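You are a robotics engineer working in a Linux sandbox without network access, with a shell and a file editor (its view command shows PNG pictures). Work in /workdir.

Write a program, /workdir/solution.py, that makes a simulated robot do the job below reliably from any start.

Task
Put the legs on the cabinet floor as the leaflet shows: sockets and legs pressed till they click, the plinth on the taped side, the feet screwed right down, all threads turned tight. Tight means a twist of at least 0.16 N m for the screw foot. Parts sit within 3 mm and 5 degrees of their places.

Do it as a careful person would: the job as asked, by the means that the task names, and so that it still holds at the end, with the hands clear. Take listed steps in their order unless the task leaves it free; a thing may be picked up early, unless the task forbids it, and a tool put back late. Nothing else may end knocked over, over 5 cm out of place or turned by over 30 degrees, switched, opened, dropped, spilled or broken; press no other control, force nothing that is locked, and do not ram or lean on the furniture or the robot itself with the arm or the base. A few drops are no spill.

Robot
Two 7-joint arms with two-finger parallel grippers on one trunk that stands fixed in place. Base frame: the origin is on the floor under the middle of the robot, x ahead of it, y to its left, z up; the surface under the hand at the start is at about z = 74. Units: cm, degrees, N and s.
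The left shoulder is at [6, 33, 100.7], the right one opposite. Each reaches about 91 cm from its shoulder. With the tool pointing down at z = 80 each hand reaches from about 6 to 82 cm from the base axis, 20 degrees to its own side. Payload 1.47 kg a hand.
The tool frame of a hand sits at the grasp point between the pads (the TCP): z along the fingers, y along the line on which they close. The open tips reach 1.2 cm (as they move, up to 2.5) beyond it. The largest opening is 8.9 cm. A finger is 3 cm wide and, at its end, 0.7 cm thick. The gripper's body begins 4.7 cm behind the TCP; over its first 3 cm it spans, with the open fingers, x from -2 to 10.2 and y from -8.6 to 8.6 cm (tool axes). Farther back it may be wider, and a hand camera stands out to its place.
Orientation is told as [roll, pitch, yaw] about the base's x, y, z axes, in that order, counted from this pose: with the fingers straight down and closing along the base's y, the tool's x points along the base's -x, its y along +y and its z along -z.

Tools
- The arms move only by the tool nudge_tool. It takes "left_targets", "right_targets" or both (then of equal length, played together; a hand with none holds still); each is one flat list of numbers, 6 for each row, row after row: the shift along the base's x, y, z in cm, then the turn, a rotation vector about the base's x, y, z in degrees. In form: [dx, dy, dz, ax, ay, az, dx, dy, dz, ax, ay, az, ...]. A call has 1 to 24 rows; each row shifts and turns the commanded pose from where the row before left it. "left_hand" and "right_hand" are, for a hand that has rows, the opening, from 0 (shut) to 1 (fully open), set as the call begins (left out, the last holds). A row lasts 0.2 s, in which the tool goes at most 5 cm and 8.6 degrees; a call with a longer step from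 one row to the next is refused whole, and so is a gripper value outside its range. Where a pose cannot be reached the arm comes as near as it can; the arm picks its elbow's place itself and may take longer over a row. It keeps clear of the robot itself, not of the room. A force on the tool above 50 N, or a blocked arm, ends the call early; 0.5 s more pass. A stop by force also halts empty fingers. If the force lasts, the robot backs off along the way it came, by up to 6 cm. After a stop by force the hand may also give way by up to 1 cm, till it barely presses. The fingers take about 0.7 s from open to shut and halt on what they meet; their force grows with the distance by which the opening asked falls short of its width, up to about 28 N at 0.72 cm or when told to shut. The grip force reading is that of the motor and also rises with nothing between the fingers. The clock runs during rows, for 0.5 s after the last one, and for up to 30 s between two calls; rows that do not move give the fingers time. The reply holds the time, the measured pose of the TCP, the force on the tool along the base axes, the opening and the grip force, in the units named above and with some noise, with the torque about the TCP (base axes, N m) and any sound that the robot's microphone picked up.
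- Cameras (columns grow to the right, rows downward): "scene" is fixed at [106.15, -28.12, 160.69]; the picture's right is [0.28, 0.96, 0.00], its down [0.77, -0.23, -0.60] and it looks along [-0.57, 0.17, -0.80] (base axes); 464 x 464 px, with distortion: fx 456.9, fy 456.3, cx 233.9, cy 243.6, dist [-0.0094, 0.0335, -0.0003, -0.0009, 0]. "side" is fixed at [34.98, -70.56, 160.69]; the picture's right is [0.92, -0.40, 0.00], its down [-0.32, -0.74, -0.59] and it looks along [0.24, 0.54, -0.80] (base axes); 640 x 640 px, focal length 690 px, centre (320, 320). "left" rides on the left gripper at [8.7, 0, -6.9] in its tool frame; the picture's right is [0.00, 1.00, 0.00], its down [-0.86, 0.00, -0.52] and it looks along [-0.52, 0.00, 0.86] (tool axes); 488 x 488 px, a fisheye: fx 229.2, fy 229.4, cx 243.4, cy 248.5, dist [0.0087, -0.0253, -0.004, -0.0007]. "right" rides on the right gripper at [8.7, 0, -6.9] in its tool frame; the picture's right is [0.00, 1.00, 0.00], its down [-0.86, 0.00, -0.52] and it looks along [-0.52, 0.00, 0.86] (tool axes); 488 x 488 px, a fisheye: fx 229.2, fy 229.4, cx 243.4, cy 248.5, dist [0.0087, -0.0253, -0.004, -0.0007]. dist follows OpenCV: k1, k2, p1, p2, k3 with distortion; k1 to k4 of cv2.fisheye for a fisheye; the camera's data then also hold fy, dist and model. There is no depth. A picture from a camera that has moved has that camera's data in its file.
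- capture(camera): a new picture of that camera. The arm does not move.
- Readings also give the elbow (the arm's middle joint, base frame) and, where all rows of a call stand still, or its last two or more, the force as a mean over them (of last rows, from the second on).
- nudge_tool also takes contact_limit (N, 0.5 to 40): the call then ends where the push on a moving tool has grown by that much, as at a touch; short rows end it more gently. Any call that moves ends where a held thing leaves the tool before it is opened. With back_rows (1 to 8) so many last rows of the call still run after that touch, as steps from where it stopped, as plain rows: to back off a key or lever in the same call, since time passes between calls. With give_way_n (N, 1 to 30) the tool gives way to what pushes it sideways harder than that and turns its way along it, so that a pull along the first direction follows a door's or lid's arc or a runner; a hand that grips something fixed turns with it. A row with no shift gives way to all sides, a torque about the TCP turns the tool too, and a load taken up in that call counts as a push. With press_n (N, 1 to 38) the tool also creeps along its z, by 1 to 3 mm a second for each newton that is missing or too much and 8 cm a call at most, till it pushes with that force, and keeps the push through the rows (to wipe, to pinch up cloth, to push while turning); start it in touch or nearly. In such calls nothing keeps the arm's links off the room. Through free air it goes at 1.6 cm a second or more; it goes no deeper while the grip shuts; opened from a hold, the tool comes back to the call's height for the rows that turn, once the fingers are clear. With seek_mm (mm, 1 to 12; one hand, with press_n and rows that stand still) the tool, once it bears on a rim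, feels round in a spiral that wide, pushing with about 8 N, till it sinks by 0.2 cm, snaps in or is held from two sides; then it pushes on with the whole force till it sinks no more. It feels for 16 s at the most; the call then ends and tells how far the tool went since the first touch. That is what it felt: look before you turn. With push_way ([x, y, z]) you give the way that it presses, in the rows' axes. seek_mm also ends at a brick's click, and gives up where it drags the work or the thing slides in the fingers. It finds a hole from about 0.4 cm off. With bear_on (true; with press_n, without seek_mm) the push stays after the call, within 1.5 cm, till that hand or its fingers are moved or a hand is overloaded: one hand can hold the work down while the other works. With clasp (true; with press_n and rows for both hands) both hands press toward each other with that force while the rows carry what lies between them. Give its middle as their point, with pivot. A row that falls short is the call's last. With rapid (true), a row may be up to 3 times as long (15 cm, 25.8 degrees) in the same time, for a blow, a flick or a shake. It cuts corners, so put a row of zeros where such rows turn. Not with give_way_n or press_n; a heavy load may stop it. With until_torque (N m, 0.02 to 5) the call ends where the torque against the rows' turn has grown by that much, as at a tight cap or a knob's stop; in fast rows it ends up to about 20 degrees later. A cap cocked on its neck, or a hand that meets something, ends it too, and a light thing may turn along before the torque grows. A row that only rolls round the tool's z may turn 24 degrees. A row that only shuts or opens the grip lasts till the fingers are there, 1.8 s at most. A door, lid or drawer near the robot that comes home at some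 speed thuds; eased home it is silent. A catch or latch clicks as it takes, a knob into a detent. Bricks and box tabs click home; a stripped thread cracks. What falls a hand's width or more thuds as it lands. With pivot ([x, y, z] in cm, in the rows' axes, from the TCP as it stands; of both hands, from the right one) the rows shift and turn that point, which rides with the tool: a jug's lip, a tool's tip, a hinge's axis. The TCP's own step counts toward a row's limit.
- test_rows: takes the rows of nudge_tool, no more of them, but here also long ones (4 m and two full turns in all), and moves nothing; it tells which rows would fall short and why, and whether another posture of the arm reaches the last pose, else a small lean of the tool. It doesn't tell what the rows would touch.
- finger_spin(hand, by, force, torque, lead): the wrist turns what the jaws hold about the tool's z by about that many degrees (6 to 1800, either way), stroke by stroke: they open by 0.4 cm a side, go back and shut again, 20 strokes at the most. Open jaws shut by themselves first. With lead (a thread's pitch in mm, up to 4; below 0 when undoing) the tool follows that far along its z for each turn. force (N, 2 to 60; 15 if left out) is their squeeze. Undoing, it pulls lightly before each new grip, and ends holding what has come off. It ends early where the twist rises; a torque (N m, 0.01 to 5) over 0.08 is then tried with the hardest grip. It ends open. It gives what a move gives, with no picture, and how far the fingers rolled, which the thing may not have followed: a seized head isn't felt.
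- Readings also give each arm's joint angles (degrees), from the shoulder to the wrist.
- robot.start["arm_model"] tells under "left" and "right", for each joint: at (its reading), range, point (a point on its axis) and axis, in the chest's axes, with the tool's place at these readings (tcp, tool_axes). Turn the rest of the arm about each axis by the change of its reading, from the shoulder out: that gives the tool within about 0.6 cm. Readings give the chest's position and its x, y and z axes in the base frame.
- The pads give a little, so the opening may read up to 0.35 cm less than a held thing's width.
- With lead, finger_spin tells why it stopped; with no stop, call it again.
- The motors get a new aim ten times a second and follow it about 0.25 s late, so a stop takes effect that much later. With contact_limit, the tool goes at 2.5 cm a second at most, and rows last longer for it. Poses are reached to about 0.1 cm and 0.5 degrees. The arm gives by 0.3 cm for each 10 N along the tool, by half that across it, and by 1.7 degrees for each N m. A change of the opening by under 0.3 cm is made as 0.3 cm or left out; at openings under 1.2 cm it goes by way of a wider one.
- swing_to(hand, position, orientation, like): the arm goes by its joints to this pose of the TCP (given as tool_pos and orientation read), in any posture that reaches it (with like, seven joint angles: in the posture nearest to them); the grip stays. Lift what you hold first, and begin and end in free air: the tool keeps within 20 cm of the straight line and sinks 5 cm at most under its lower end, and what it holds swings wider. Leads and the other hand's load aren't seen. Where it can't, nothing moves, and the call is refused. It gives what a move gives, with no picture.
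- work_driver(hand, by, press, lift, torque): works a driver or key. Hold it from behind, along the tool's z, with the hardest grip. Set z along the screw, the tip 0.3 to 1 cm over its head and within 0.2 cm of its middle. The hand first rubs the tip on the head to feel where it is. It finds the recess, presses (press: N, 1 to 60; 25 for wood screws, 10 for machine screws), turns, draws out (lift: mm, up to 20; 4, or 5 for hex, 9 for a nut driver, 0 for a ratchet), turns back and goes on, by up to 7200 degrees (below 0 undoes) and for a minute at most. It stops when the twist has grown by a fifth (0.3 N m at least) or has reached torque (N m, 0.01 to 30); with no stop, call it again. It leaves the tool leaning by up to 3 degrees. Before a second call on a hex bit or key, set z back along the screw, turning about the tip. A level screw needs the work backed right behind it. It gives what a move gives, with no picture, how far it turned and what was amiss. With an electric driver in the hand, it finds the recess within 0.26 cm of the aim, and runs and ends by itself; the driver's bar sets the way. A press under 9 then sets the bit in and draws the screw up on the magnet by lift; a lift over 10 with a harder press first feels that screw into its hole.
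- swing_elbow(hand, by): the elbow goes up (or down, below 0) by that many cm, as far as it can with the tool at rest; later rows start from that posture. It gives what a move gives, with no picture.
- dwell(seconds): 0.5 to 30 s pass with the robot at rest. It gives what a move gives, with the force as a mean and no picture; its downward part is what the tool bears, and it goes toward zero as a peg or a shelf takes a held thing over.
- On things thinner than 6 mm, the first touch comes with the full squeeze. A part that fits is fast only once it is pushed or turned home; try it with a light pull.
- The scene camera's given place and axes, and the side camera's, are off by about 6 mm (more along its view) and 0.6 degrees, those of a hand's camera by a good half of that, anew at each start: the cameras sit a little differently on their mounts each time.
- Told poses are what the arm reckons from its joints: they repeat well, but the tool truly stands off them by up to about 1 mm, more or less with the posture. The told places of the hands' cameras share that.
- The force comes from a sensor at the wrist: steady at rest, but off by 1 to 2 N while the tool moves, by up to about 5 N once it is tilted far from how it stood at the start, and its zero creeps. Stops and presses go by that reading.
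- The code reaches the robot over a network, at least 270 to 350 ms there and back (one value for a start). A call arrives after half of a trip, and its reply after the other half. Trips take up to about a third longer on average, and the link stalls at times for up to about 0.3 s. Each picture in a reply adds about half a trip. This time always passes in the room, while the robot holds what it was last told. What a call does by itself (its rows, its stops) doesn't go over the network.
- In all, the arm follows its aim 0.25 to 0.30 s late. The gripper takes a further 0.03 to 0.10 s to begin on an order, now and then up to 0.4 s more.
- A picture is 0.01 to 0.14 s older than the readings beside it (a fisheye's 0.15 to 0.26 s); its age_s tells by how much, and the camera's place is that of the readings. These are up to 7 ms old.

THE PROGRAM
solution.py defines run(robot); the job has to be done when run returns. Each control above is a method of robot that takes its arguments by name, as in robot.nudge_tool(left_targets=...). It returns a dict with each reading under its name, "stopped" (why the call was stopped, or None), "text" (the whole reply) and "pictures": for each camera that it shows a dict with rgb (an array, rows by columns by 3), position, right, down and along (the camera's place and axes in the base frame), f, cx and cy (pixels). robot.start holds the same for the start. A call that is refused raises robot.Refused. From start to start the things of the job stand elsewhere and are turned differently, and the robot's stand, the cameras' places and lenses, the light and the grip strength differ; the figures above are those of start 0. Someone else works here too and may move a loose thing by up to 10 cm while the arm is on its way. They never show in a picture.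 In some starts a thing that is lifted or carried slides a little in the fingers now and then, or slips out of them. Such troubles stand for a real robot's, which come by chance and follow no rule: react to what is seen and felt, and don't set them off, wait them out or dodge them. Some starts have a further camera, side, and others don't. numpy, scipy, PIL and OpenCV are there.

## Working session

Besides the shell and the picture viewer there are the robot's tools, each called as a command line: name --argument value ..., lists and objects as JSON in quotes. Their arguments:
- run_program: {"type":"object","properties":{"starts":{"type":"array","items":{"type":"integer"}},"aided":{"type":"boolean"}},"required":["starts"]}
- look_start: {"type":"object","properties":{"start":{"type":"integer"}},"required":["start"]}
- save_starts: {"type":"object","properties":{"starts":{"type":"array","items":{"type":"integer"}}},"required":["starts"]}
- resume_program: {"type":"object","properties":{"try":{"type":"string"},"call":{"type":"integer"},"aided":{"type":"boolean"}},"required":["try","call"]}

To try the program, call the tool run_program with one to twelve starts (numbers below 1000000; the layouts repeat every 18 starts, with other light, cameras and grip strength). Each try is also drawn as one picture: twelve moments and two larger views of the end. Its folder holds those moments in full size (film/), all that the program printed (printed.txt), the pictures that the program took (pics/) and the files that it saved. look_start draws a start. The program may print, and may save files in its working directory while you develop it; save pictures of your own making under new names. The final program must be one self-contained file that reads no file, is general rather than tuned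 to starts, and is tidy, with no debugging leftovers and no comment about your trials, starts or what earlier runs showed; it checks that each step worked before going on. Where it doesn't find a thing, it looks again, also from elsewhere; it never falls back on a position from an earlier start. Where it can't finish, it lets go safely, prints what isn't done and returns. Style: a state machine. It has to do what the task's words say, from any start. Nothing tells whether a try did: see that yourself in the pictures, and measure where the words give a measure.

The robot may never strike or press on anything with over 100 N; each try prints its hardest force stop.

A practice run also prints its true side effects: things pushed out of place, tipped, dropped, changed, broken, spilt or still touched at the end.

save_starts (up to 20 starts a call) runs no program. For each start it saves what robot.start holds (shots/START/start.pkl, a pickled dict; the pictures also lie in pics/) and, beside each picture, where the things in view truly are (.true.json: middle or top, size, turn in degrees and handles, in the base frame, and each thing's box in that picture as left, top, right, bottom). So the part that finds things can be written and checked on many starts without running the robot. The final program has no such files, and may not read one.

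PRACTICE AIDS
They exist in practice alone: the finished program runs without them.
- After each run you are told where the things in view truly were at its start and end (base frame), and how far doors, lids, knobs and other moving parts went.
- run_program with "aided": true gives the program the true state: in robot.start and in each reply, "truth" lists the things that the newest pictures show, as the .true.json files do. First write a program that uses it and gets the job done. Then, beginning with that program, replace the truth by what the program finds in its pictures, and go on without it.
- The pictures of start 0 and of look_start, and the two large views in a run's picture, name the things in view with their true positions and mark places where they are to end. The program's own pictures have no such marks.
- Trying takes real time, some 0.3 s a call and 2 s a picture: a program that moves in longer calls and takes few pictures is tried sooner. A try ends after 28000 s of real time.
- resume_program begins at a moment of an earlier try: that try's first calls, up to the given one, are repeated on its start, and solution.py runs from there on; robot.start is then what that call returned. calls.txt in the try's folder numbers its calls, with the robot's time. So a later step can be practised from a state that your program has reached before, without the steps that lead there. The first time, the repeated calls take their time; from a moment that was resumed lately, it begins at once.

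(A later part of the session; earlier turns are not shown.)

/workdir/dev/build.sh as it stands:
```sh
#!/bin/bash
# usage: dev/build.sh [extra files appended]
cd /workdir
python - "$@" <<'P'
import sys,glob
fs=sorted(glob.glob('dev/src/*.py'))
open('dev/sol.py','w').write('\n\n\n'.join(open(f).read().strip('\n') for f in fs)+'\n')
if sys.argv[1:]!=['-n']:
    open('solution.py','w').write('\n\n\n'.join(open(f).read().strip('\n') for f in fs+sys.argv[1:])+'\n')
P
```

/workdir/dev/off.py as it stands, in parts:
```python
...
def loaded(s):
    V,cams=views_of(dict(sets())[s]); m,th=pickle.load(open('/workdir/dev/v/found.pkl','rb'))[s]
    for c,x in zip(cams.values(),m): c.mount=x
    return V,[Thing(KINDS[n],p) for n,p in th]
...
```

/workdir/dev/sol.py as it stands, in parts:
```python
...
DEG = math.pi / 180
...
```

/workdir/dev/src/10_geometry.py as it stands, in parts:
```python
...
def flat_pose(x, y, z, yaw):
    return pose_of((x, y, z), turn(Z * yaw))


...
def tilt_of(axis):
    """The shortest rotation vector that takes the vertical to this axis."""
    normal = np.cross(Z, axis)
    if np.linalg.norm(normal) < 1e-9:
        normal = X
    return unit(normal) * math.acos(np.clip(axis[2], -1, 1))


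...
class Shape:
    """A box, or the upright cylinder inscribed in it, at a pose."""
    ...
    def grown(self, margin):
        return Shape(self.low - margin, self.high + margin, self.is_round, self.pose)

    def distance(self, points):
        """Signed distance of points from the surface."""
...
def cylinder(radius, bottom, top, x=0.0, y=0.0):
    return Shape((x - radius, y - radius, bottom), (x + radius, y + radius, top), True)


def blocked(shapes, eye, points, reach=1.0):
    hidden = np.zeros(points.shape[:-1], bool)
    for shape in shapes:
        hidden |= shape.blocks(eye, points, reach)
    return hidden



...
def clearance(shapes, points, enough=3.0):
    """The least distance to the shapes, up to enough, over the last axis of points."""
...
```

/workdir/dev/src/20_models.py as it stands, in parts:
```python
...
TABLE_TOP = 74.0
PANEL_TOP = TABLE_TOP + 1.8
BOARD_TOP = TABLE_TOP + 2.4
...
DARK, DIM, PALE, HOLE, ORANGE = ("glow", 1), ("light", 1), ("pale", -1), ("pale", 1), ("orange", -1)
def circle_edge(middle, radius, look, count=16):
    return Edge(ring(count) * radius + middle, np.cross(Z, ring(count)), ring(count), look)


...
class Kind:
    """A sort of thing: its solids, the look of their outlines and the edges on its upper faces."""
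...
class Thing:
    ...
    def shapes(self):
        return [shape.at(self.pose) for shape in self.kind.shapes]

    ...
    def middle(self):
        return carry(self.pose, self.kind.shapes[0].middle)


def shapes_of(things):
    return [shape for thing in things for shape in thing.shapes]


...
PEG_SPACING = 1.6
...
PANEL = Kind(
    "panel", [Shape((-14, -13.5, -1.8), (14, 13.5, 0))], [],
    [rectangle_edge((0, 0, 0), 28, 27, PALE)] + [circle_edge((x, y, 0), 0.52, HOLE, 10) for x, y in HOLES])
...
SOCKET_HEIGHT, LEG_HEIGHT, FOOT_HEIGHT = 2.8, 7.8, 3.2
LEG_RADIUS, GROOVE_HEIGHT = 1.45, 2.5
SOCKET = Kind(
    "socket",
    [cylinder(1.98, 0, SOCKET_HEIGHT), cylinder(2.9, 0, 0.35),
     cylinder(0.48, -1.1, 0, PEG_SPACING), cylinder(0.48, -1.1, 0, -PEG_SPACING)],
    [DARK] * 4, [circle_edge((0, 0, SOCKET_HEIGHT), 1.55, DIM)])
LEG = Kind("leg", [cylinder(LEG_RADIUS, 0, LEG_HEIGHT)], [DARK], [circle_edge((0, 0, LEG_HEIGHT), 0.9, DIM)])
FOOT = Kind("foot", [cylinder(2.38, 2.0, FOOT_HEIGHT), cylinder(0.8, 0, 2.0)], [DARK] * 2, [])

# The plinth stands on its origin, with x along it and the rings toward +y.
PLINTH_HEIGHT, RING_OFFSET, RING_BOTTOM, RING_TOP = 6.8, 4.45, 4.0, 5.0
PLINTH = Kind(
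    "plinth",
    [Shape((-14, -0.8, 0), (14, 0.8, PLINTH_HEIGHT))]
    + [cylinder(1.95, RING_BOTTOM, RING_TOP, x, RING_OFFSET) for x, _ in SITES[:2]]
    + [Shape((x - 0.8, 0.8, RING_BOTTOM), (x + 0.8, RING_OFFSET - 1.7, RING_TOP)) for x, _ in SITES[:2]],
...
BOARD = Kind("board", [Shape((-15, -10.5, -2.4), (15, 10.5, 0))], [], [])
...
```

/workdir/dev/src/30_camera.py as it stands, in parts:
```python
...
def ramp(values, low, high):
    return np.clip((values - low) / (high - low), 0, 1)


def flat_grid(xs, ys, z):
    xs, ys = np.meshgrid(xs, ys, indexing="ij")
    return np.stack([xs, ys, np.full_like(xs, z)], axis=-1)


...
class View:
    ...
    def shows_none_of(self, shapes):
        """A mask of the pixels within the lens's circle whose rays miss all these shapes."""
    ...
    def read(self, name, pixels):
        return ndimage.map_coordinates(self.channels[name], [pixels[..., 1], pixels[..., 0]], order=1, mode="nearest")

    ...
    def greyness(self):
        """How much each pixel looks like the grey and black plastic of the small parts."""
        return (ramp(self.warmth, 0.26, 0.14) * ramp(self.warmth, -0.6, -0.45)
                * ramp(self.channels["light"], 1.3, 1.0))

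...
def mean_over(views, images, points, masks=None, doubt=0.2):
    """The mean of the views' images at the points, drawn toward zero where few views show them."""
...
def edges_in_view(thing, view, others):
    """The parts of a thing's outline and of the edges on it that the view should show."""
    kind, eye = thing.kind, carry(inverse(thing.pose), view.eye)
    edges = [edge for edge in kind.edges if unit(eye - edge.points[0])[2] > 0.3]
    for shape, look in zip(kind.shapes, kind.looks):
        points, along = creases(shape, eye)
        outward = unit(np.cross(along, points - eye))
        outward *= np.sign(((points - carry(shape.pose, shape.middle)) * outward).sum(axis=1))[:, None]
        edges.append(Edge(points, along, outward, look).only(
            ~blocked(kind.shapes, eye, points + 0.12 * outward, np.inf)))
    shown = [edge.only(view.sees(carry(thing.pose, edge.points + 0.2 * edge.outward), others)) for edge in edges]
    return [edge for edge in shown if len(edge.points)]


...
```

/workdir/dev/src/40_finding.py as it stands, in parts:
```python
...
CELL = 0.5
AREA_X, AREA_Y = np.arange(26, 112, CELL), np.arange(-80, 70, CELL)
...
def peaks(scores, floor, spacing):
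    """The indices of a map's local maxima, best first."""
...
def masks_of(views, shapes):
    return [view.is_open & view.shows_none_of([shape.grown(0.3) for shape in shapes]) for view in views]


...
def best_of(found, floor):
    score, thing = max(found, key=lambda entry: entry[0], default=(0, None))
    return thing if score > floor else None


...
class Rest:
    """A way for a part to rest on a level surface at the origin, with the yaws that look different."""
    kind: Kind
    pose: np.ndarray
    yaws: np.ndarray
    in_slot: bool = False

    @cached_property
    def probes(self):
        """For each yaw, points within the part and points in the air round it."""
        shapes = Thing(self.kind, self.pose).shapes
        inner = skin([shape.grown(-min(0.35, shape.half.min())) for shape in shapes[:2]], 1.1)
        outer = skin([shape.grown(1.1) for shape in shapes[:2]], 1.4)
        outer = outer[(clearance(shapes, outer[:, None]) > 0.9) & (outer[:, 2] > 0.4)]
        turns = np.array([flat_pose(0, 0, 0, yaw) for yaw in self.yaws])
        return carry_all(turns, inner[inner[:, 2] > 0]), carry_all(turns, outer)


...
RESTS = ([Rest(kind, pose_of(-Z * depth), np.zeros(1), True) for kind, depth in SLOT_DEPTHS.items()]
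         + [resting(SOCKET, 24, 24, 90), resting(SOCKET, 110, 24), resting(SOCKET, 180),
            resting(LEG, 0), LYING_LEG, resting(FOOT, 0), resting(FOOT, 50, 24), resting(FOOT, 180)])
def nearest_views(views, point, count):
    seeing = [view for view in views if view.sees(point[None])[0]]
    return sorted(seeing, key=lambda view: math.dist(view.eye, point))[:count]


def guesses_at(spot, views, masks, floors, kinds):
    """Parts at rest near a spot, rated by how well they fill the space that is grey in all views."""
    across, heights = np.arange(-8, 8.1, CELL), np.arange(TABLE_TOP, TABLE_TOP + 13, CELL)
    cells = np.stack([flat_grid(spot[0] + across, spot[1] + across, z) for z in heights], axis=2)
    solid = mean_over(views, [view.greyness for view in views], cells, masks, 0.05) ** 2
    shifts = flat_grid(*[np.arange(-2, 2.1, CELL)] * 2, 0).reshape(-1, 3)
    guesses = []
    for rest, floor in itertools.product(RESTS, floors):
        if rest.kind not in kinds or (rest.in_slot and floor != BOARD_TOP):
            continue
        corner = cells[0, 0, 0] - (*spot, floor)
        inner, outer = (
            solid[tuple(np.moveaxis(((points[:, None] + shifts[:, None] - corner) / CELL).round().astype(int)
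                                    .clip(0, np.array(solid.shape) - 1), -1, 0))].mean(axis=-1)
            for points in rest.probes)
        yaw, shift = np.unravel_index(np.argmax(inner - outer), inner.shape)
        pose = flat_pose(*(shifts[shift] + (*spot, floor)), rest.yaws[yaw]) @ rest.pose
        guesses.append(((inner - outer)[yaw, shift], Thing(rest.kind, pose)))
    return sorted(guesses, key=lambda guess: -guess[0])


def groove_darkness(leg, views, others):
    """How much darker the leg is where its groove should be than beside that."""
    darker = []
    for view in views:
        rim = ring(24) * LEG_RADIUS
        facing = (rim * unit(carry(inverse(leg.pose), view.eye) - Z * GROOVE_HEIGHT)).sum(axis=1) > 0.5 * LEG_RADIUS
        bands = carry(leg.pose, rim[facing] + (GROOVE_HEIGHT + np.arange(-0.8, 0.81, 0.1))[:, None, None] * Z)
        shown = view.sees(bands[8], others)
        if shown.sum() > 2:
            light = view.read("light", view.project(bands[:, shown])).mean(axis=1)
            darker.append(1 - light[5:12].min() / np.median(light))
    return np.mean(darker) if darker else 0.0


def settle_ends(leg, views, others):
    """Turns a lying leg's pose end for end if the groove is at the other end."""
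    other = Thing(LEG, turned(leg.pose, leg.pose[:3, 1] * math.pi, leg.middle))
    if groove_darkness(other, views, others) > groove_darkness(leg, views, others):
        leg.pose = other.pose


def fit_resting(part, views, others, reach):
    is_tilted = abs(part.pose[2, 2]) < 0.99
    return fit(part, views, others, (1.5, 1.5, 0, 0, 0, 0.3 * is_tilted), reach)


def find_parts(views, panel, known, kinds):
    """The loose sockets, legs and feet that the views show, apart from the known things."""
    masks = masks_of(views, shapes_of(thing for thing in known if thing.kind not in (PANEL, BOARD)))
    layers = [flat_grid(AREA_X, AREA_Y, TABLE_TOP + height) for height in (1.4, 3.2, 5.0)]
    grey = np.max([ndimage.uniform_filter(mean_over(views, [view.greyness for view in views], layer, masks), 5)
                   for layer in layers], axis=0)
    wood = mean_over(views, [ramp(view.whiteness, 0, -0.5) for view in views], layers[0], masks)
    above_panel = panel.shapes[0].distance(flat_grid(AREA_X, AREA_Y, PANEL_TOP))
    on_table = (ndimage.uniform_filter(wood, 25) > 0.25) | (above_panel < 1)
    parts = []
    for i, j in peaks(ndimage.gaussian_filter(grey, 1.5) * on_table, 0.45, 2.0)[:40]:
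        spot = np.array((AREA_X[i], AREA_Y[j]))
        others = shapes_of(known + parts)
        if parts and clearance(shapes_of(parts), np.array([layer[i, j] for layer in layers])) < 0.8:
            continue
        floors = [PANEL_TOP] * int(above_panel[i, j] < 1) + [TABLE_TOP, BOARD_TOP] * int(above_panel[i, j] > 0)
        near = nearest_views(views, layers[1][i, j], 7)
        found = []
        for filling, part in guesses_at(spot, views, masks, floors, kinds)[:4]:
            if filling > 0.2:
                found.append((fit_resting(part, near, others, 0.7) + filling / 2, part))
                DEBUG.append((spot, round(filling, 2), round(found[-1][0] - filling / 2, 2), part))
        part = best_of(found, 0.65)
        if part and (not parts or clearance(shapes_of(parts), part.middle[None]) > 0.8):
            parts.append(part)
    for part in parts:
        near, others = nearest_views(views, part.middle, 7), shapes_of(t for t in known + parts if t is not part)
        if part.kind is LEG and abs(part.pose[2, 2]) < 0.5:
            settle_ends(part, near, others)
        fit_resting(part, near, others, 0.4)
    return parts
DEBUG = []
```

```bash
cd /workdir && python - <<'E'
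p='dev/src/20_models.py'
s=open(p).read()
a=s.index('SOCKET = Kind('); b=s.index('# The plinth stands')
s=s[:a]+'''SOCKET = Kind(
    "socket",
    [cylinder(1.96, 0, SOCKET_HEIGHT - 0.18), cylinder(2.88, 0, 0.35), cylinder(1.82, 0, SOCKET_HEIGHT),
     cylinder(0.48, -1.1, 0, PEG_SPACING), cylinder(0.48, -1.1, 0, -PEG_SPACING)], [DARK] * 5, [])
LEG = Kind(
    "leg", [cylinder(1.43, 0.22, LEG_HEIGHT - 0.22), cylinder(1.25, 0, LEG_HEIGHT)],
    [DARK] * 2, [circle_edge((0, 0, LEG_HEIGHT), 0.9, DIM)])
FOOT = Kind(
    "foot", [cylinder(2.36, 2.0, FOOT_HEIGHT - 0.18), cylinder(0.8, 0, 2.0), cylinder(2.2, 2.0, FOOT_HEIGHT)],
    [DARK] * 3, [])

'''+s[b:]
s=s.replace('cylinder(1.95, RING_BOTTOM','cylinder(1.92, RING_BOTTOM')
open(p,'w').write(s)
p='dev/src/30_camera.py'
s=open(p).read()
a=s.index('    @cached_property\n    def greyness'); b=s.index('    @cached_property\n    def whiteness')
s=s[:a]+'''    def greyness(self, panel):
        """How much each pixel looks like the grey and black plastic of the small parts."""
        light = self.channels["light"]
        on_panel = self.is_open & ~self.shows_none_of([panel.shapes[0].grown(0.3)])
        white = np.median(light[on_panel]) if on_panel.sum() > 200 else 1.5
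        is_dim = np.where(on_panel, ramp(light / white + 1.5 * np.minimum(self.warmth, 0), 0.75, 0.6),
                          ramp(light, 2.0, 1.6))
        return ramp(self.warmth, 0.26, 0.14) * ramp(self.warmth, -0.5, -0.35) * is_dim

'''+s[b:]
s=s.replace("~blocked(kind.shapes, eye, points + 0.12 * outward, np.inf)","~blocked(kind.shapes, eye, points + 0.04 * outward, np.inf)")
open(p,'w').write(s)
p='dev/src/40_finding.py'
s=open(p).read()
a=s.index('def guesses_at'); b=s.index('def groove_darkness')
s=s[:a]+'''def guesses_at(spot, grey_at, floors, kinds):
    """Parts at rest near a spot, rated by how well they fill the space that is grey in all views."""
    across, heights = np.arange(-7.5, 7.6, CELL), np.arange(TABLE_TOP, TABLE_TOP + 12.5, CELL)
    cells = np.stack([flat_grid(spot[0] + across, spot[1] + across, z) for z in heights], axis=2)
    solid = grey_at(cells) ** 3
    shifts = flat_grid(*[np.arange(-2, 2.1, CELL)] * 2, 0).reshape(-1, 3)

    def filled(points, floor):
        index = ((points[:, None] + shifts[:, None] + (*spot, floor) - cells[0, 0, 0]) / CELL).round().astype(int)
        return solid[tuple(np.moveaxis(index.clip(0, np.array(solid.shape) - 1), -1, 0))].mean(axis=-1)

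    guesses = []
    for rest, floor in itertools.product(RESTS, floors):
        if rest.kind in kinds and (floor == BOARD_TOP or not rest.in_slot):
            scores = filled(rest.probes[0], floor) - filled(rest.probes[1], floor) + 0.1 * rest.in_slot
            yaw, shift = np.unravel_index(np.argmax(scores), scores.shape)
            pose = flat_pose(*(shifts[shift] + (*spot, floor)), rest.yaws[yaw]) @ rest.pose
            guesses.append((scores.max(), Thing(rest.kind, pose), floor))
    return sorted(guesses, key=lambda guess: -guess[0])


'''+s[b:]
a=s.index('def find_parts'); 
s=s[:a]+'''def find_parts(views, panel, known, kinds):
    """The loose sockets, legs and feet that the views show, apart from the known things."""
    masks = masks_of(views, shapes_of(thing for thing in known if thing.kind not in (PANEL, BOARD)))
    greys = [view.greyness(panel) for view in views]

    def grey_at(points):
        return mean_over(views, greys, points, masks, 0.05)

    layers = [flat_grid(AREA_X, AREA_Y, TABLE_TOP + height) for height in (1.4, 3.2, 5.0)]
    grey = np.max([ndimage.gaussian_filter(grey_at(layer), 1.5) for layer in layers], axis=0)
    wood = mean_over(views, [ramp(view.whiteness, 0, -0.5) for view in views], layers[0], masks)
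    off_panel = panel.shapes[0].distance(flat_grid(AREA_X, AREA_Y, PANEL_TOP))
    on_table = (ndimage.uniform_filter(wood, 25) > 0.25) | (off_panel < 1)
    parts = []
    for i, j in peaks(ndimage.gaussian_filter(grey, 1) * on_table, 0.5, 2.0)[:40]:
        if clearance(shapes_of(parts), np.array([layer[i, j] for layer in layers])) < 1:
            continue
        floors = [PANEL_TOP] * int(off_panel[i, j] < 1) + [TABLE_TOP, BOARD_TOP] * int(off_panel[i, j] > 0.01)
        guesses = guesses_at((AREA_X[i], AREA_Y[j]), grey_at, floors, kinds)
        near, found = nearest_views(views, layers[1][i, j], 6), []
        for kind in kinds:
            for filling, part, floor in [guess for guess in guesses if guess[1].kind is kind][:3]:
                if filling > max(0.2, guesses[0][0] - 0.25):
                    ground = Shape((0, -200, 0), (200, 200, floor))
                    found.append((fit_resting(part, near, shapes_of(known + parts) + [ground], 0.7) + filling, part))
                    DEBUG.append((AREA_X[i], AREA_Y[j], round(filling, 2), round(found[-1][0] - filling, 2), part))
        part = best_of(found, 0.95)
        if part and clearance(shapes_of(parts), part.middle[None]) > 0.8:
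            parts.append(part)
    for part in parts:
        if part.kind is LEG and abs(part.pose[2, 2]) < 0.5:
            settle_ends(part, nearest_views(views, part.middle, 6), shapes_of(t for t in known + parts if t is not part))
    return parts
DEBUG = []
'''
open(p,'w').write(s)
E
dev/build.sh -n; cd dev; cat > t5.py <<'E'
from off import *
V,th=loaded(int(sys.argv[1]))
parts=find_parts(V,th[0],th[:3],(SOCKET,LEG,FOOT))
last=None
for x,y,f,a,p in sol.DEBUG:
    if (x,y)!=last: print('\n',x,y,end=': ')
    last=(x,y)
    print('%s%s z%.1f t%.0f %.2f %.2f |'%('*'*(p in parts),p.kind.name[0],p.pose[2,3],np.linalg.norm(tilt_of(p.pose[:3,2]))/DEG,f,a),end=' ')
E
python t5.py 5
```

```text
 73.5 19.0: *s z76.4 t0 0.74 0.96 | s z76.8 t110 0.69 0.30 | s z77.6 t24 0.66 0.32 | f z74.7 t0 0.86 0.38 | f z79.6 t180 0.74 0.47 | f z77.0 t50 0.73 0.19 | 
 66.0 19.0: *s z76.4 t0 0.76 0.95 | s z76.8 t110 0.71 0.30 | f z74.7 t0 0.91 0.35 | f z79.6 t180 0.79 0.38 | f z77.0 t50 0.72 0.24 | 
 58.5 19.0: *s z76.4 t0 0.75 0.97 | s z76.8 t110 0.68 0.41 | s z77.6 t24 0.64 0.32 | f z74.7 t0 0.87 0.39 | f z79.6 t180 0.74 0.37 | f z77.0 t50 0.73 0.27 | 
 51.5 19.0: *s z76.4 t0 0.77 0.99 | s z76.8 t110 0.70 0.49 | f z74.7 t0 0.91 0.34 | f z79.6 t180 0.76 0.41 | f z77.0 t50 0.75 0.24 | 
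 65.5 -35.5: s z76.4 t0 0.66 0.33 | s z76.8 t110 0.54 0.32 | *f z74.7 t0 0.75 0.99 | f z79.6 t180 0.67 0.95 | f z77.0 t50 0.65 0.20 | 
 58.0 -36.0: s z76.4 t0 0.66 0.27 | s z76.8 t110 0.53 0.35 | s z77.6 t24 0.48 0.27 | *f z74.7 t0 0.73 1.00 | f z79.6 t180 0.65 0.97 | f z77.0 t50 0.65 0.27 | 
 51.0 -36.5: s z76.4 t0 0.66 0.31 | s z76.8 t110 0.54 0.43 | s z77.6 t24 0.50 0.32 | l z75.4 t0 0.47 0.22 | l z74.0 t0 0.47 0.22 | *f z74.7 t0 0.70 1.00 | f z77.0 t50 0.67 0.27 | f z79.6 t180 0.66 0.96 | 
 73.0 -35.5: s z76.4 t0 0.63 0.33 | s z77.6 t24 0.50 0.25 | s z76.8 t110 0.49 0.31 | *f z74.7 t0 0.67 0.98 | f z79.6 t180 0.61 0.92 | f z77.0 t50 0.60 0.21 | 
 68.5 47.0: s z76.4 t0 0.34 0.10 | s z77.6 t24 0.29 0.08 | s z76.8 t110 0.29 0.22 | l z77.8 t90 0.28 0.15 | l z75.4 t0 0.25 0.05 | f z74.7 t0 0.38 0.12 | f z77.0 t50 0.35 0.13 | f z74.6 t50 0.32 0.24 | 
 72.0 44.5: s z77.6 t24 0.25 0.09 | s z76.4 t0 0.23 0.11 | s z79.2 t110 0.22 0.14 | l z75.4 t0 0.27 0.04 | l z77.8 t90 0.21 0.16 | f z77.0 t50 0.26 0.16 | f z74.7 t0 0.23 0.12 | f z76.4 t0 0.23 0.14 | 
 53.0 48.5: s z77.6 t24 0.26 0.20 | s z76.4 t0 0.21 0.19 | s z79.2 t110 0.20 0.14 | l z75.4 t0 0.23 0.19 | f z77.0 t50 0.31 0.25 | f z74.7 t0 0.27 0.20 | f z76.4 t0 0.25 0.20 | 
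 100.5 28.0: f z77.0 t50 0.22 0.26 | 
 102.0 24.0: s z75.2 t24 0.25 0.27 | s z79.2 t110 0.25 0.16 | s z76.8 t110 0.24 0.30 | l z75.4 t0 0.25 0.24 | l z77.8 t90 0.20 0.22 | f z74.6 t50 0.29 0.31 | f z77.0 t50 0.29 0.28 | f z74.0 t0 0.28 0.25 | 
 45.5 47.5: s z77.6 t24 0.26 0.23 | s z76.4 t0 0.24 0.18 | l z77.8 t90 0.26 0.22 | l z75.4 t0 0.23 0.07 | f z77.0 t50 0.37 0.22 | f z74.7 t0 0.31 0.18 | f z74.6 t50 0.26 0.17 | 
 82.5 16.0: s z76.4 t0 0.56 0.22 | s z76.8 t110 0.55 0.27 | s z75.2 t24 0.53 0.22 | *l z75.4 t90 0.76 0.64 | l z77.8 t90 0.51 0.28 | f z74.6 t50 0.67 0.32 | f z74.7 t0 0.57 0.23 | 
 58.5 49.5: l z75.4 t90 0.27 0.33 | l z75.4 t0 0.20 0.16 | f z74.6 t50 0.30 0.30 | f z77.0 t50 0.28 0.19 | 
 101.5 -71.5: s z77.6 t24 0.24 0.21 | l z75.4 t0 0.22 0.09 | f z77.0 t50 0.23 0.14 | f z76.4 t0 0.22 0.25 | 
 96.5 41.5: s z77.6 t24 0.38 0.36 | s z76.4 t0 0.30 0.10 | s z79.2 t180 0.28 0.24 | l z77.8 t90 0.27 0.33 | l z75.4 t0 0.21 0.10 | f z77.0 t50 0.38 0.39 | f z76.4 t0 0.29 0.21 | f z74.7 t0 0.29 0.32 | 
 58.5 8.0: *l z75.4 t0 0.82 0.82 | l z76.4 t0 0.68 0.57 | 
 51.5 8.0: *l z75.4 t0 0.82 0.87 | l z76.4 t0 0.68 0.57 | 
 38.5 -3.5: s z79.2 t110 0.21 0.18 | s z76.4 t0 0.21 0.18 | l z75.4 t0 0.27 0.15 | f z77.0 t50 0.23 0.18 | f z74.7 t0 0.22 0.19 | 
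 89.0 45.0: s z76.4 t0 0.34 0.14 | s z75.2 t24 0.31 0.14 | s z77.6 t24 0.29 0.16 | l z75.4 t0 0.25 0.36 | l z77.8 t90 0.22 0.18 | l z75.4 t90 0.21 0.29 | f z74.7 t0 0.36 0.19 | f z77.0 t50 0.28 0.18 | f z79.6 t180 0.26 0.19 | 
 66.0 8.0: *l z75.4 t0 0.75 0.82 | l z76.4 t0 0.64 0.56 | 
 95.0 -72.5: f z77.0 t50 0.30 0.36 | f z74.7 t0 0.28 0.31 | 
 36.0 31.0: s z79.2 t110 0.28 0.16 | s z76.4 t0 0.23 0.12 | s z76.8 t110 0.22 0.13 | l z75.4 t0 0.37 0.19 | l z76.4 t0 0.30 0.18 | l z74.0 t0 0.21 0.19 | f z74.7 t0 0.28 0.10 | f z77.0 t50 0.27 0.13 | f z74.6 t50 0.20 0.12 | 
 39.0 -8.5: l z75.4 t90 0.21 0.24 | f z74.6 t50 0.25 0.24 | f z74.7 t0 0.20 0.23 | 
 38.5 13.0: s z76.4 t0 0.25 0.18 | l z75.4 t0 0.26 0.24 | l z77.8 t90 0.21 0.21 | f z74.7 t0 0.27 0.19 | f z77.0 t50 0.22 0.22 | f z74.6 t50 0.21 0.24 | 
 37.0 22.5: l z75.4 t0 0.21 0.13 | 
 89.0 -72.5: s z76.4 t0 0.24 0.26 | f z77.0 t50 0.24 0.27 | f z74.7 t0 0.21 0.19 | 
 32.5 38.0: l z75.4 t0 0.20 0.16 | 
 86.0 -72.0: f z77.0 t50 0.21 0.23 | 
```

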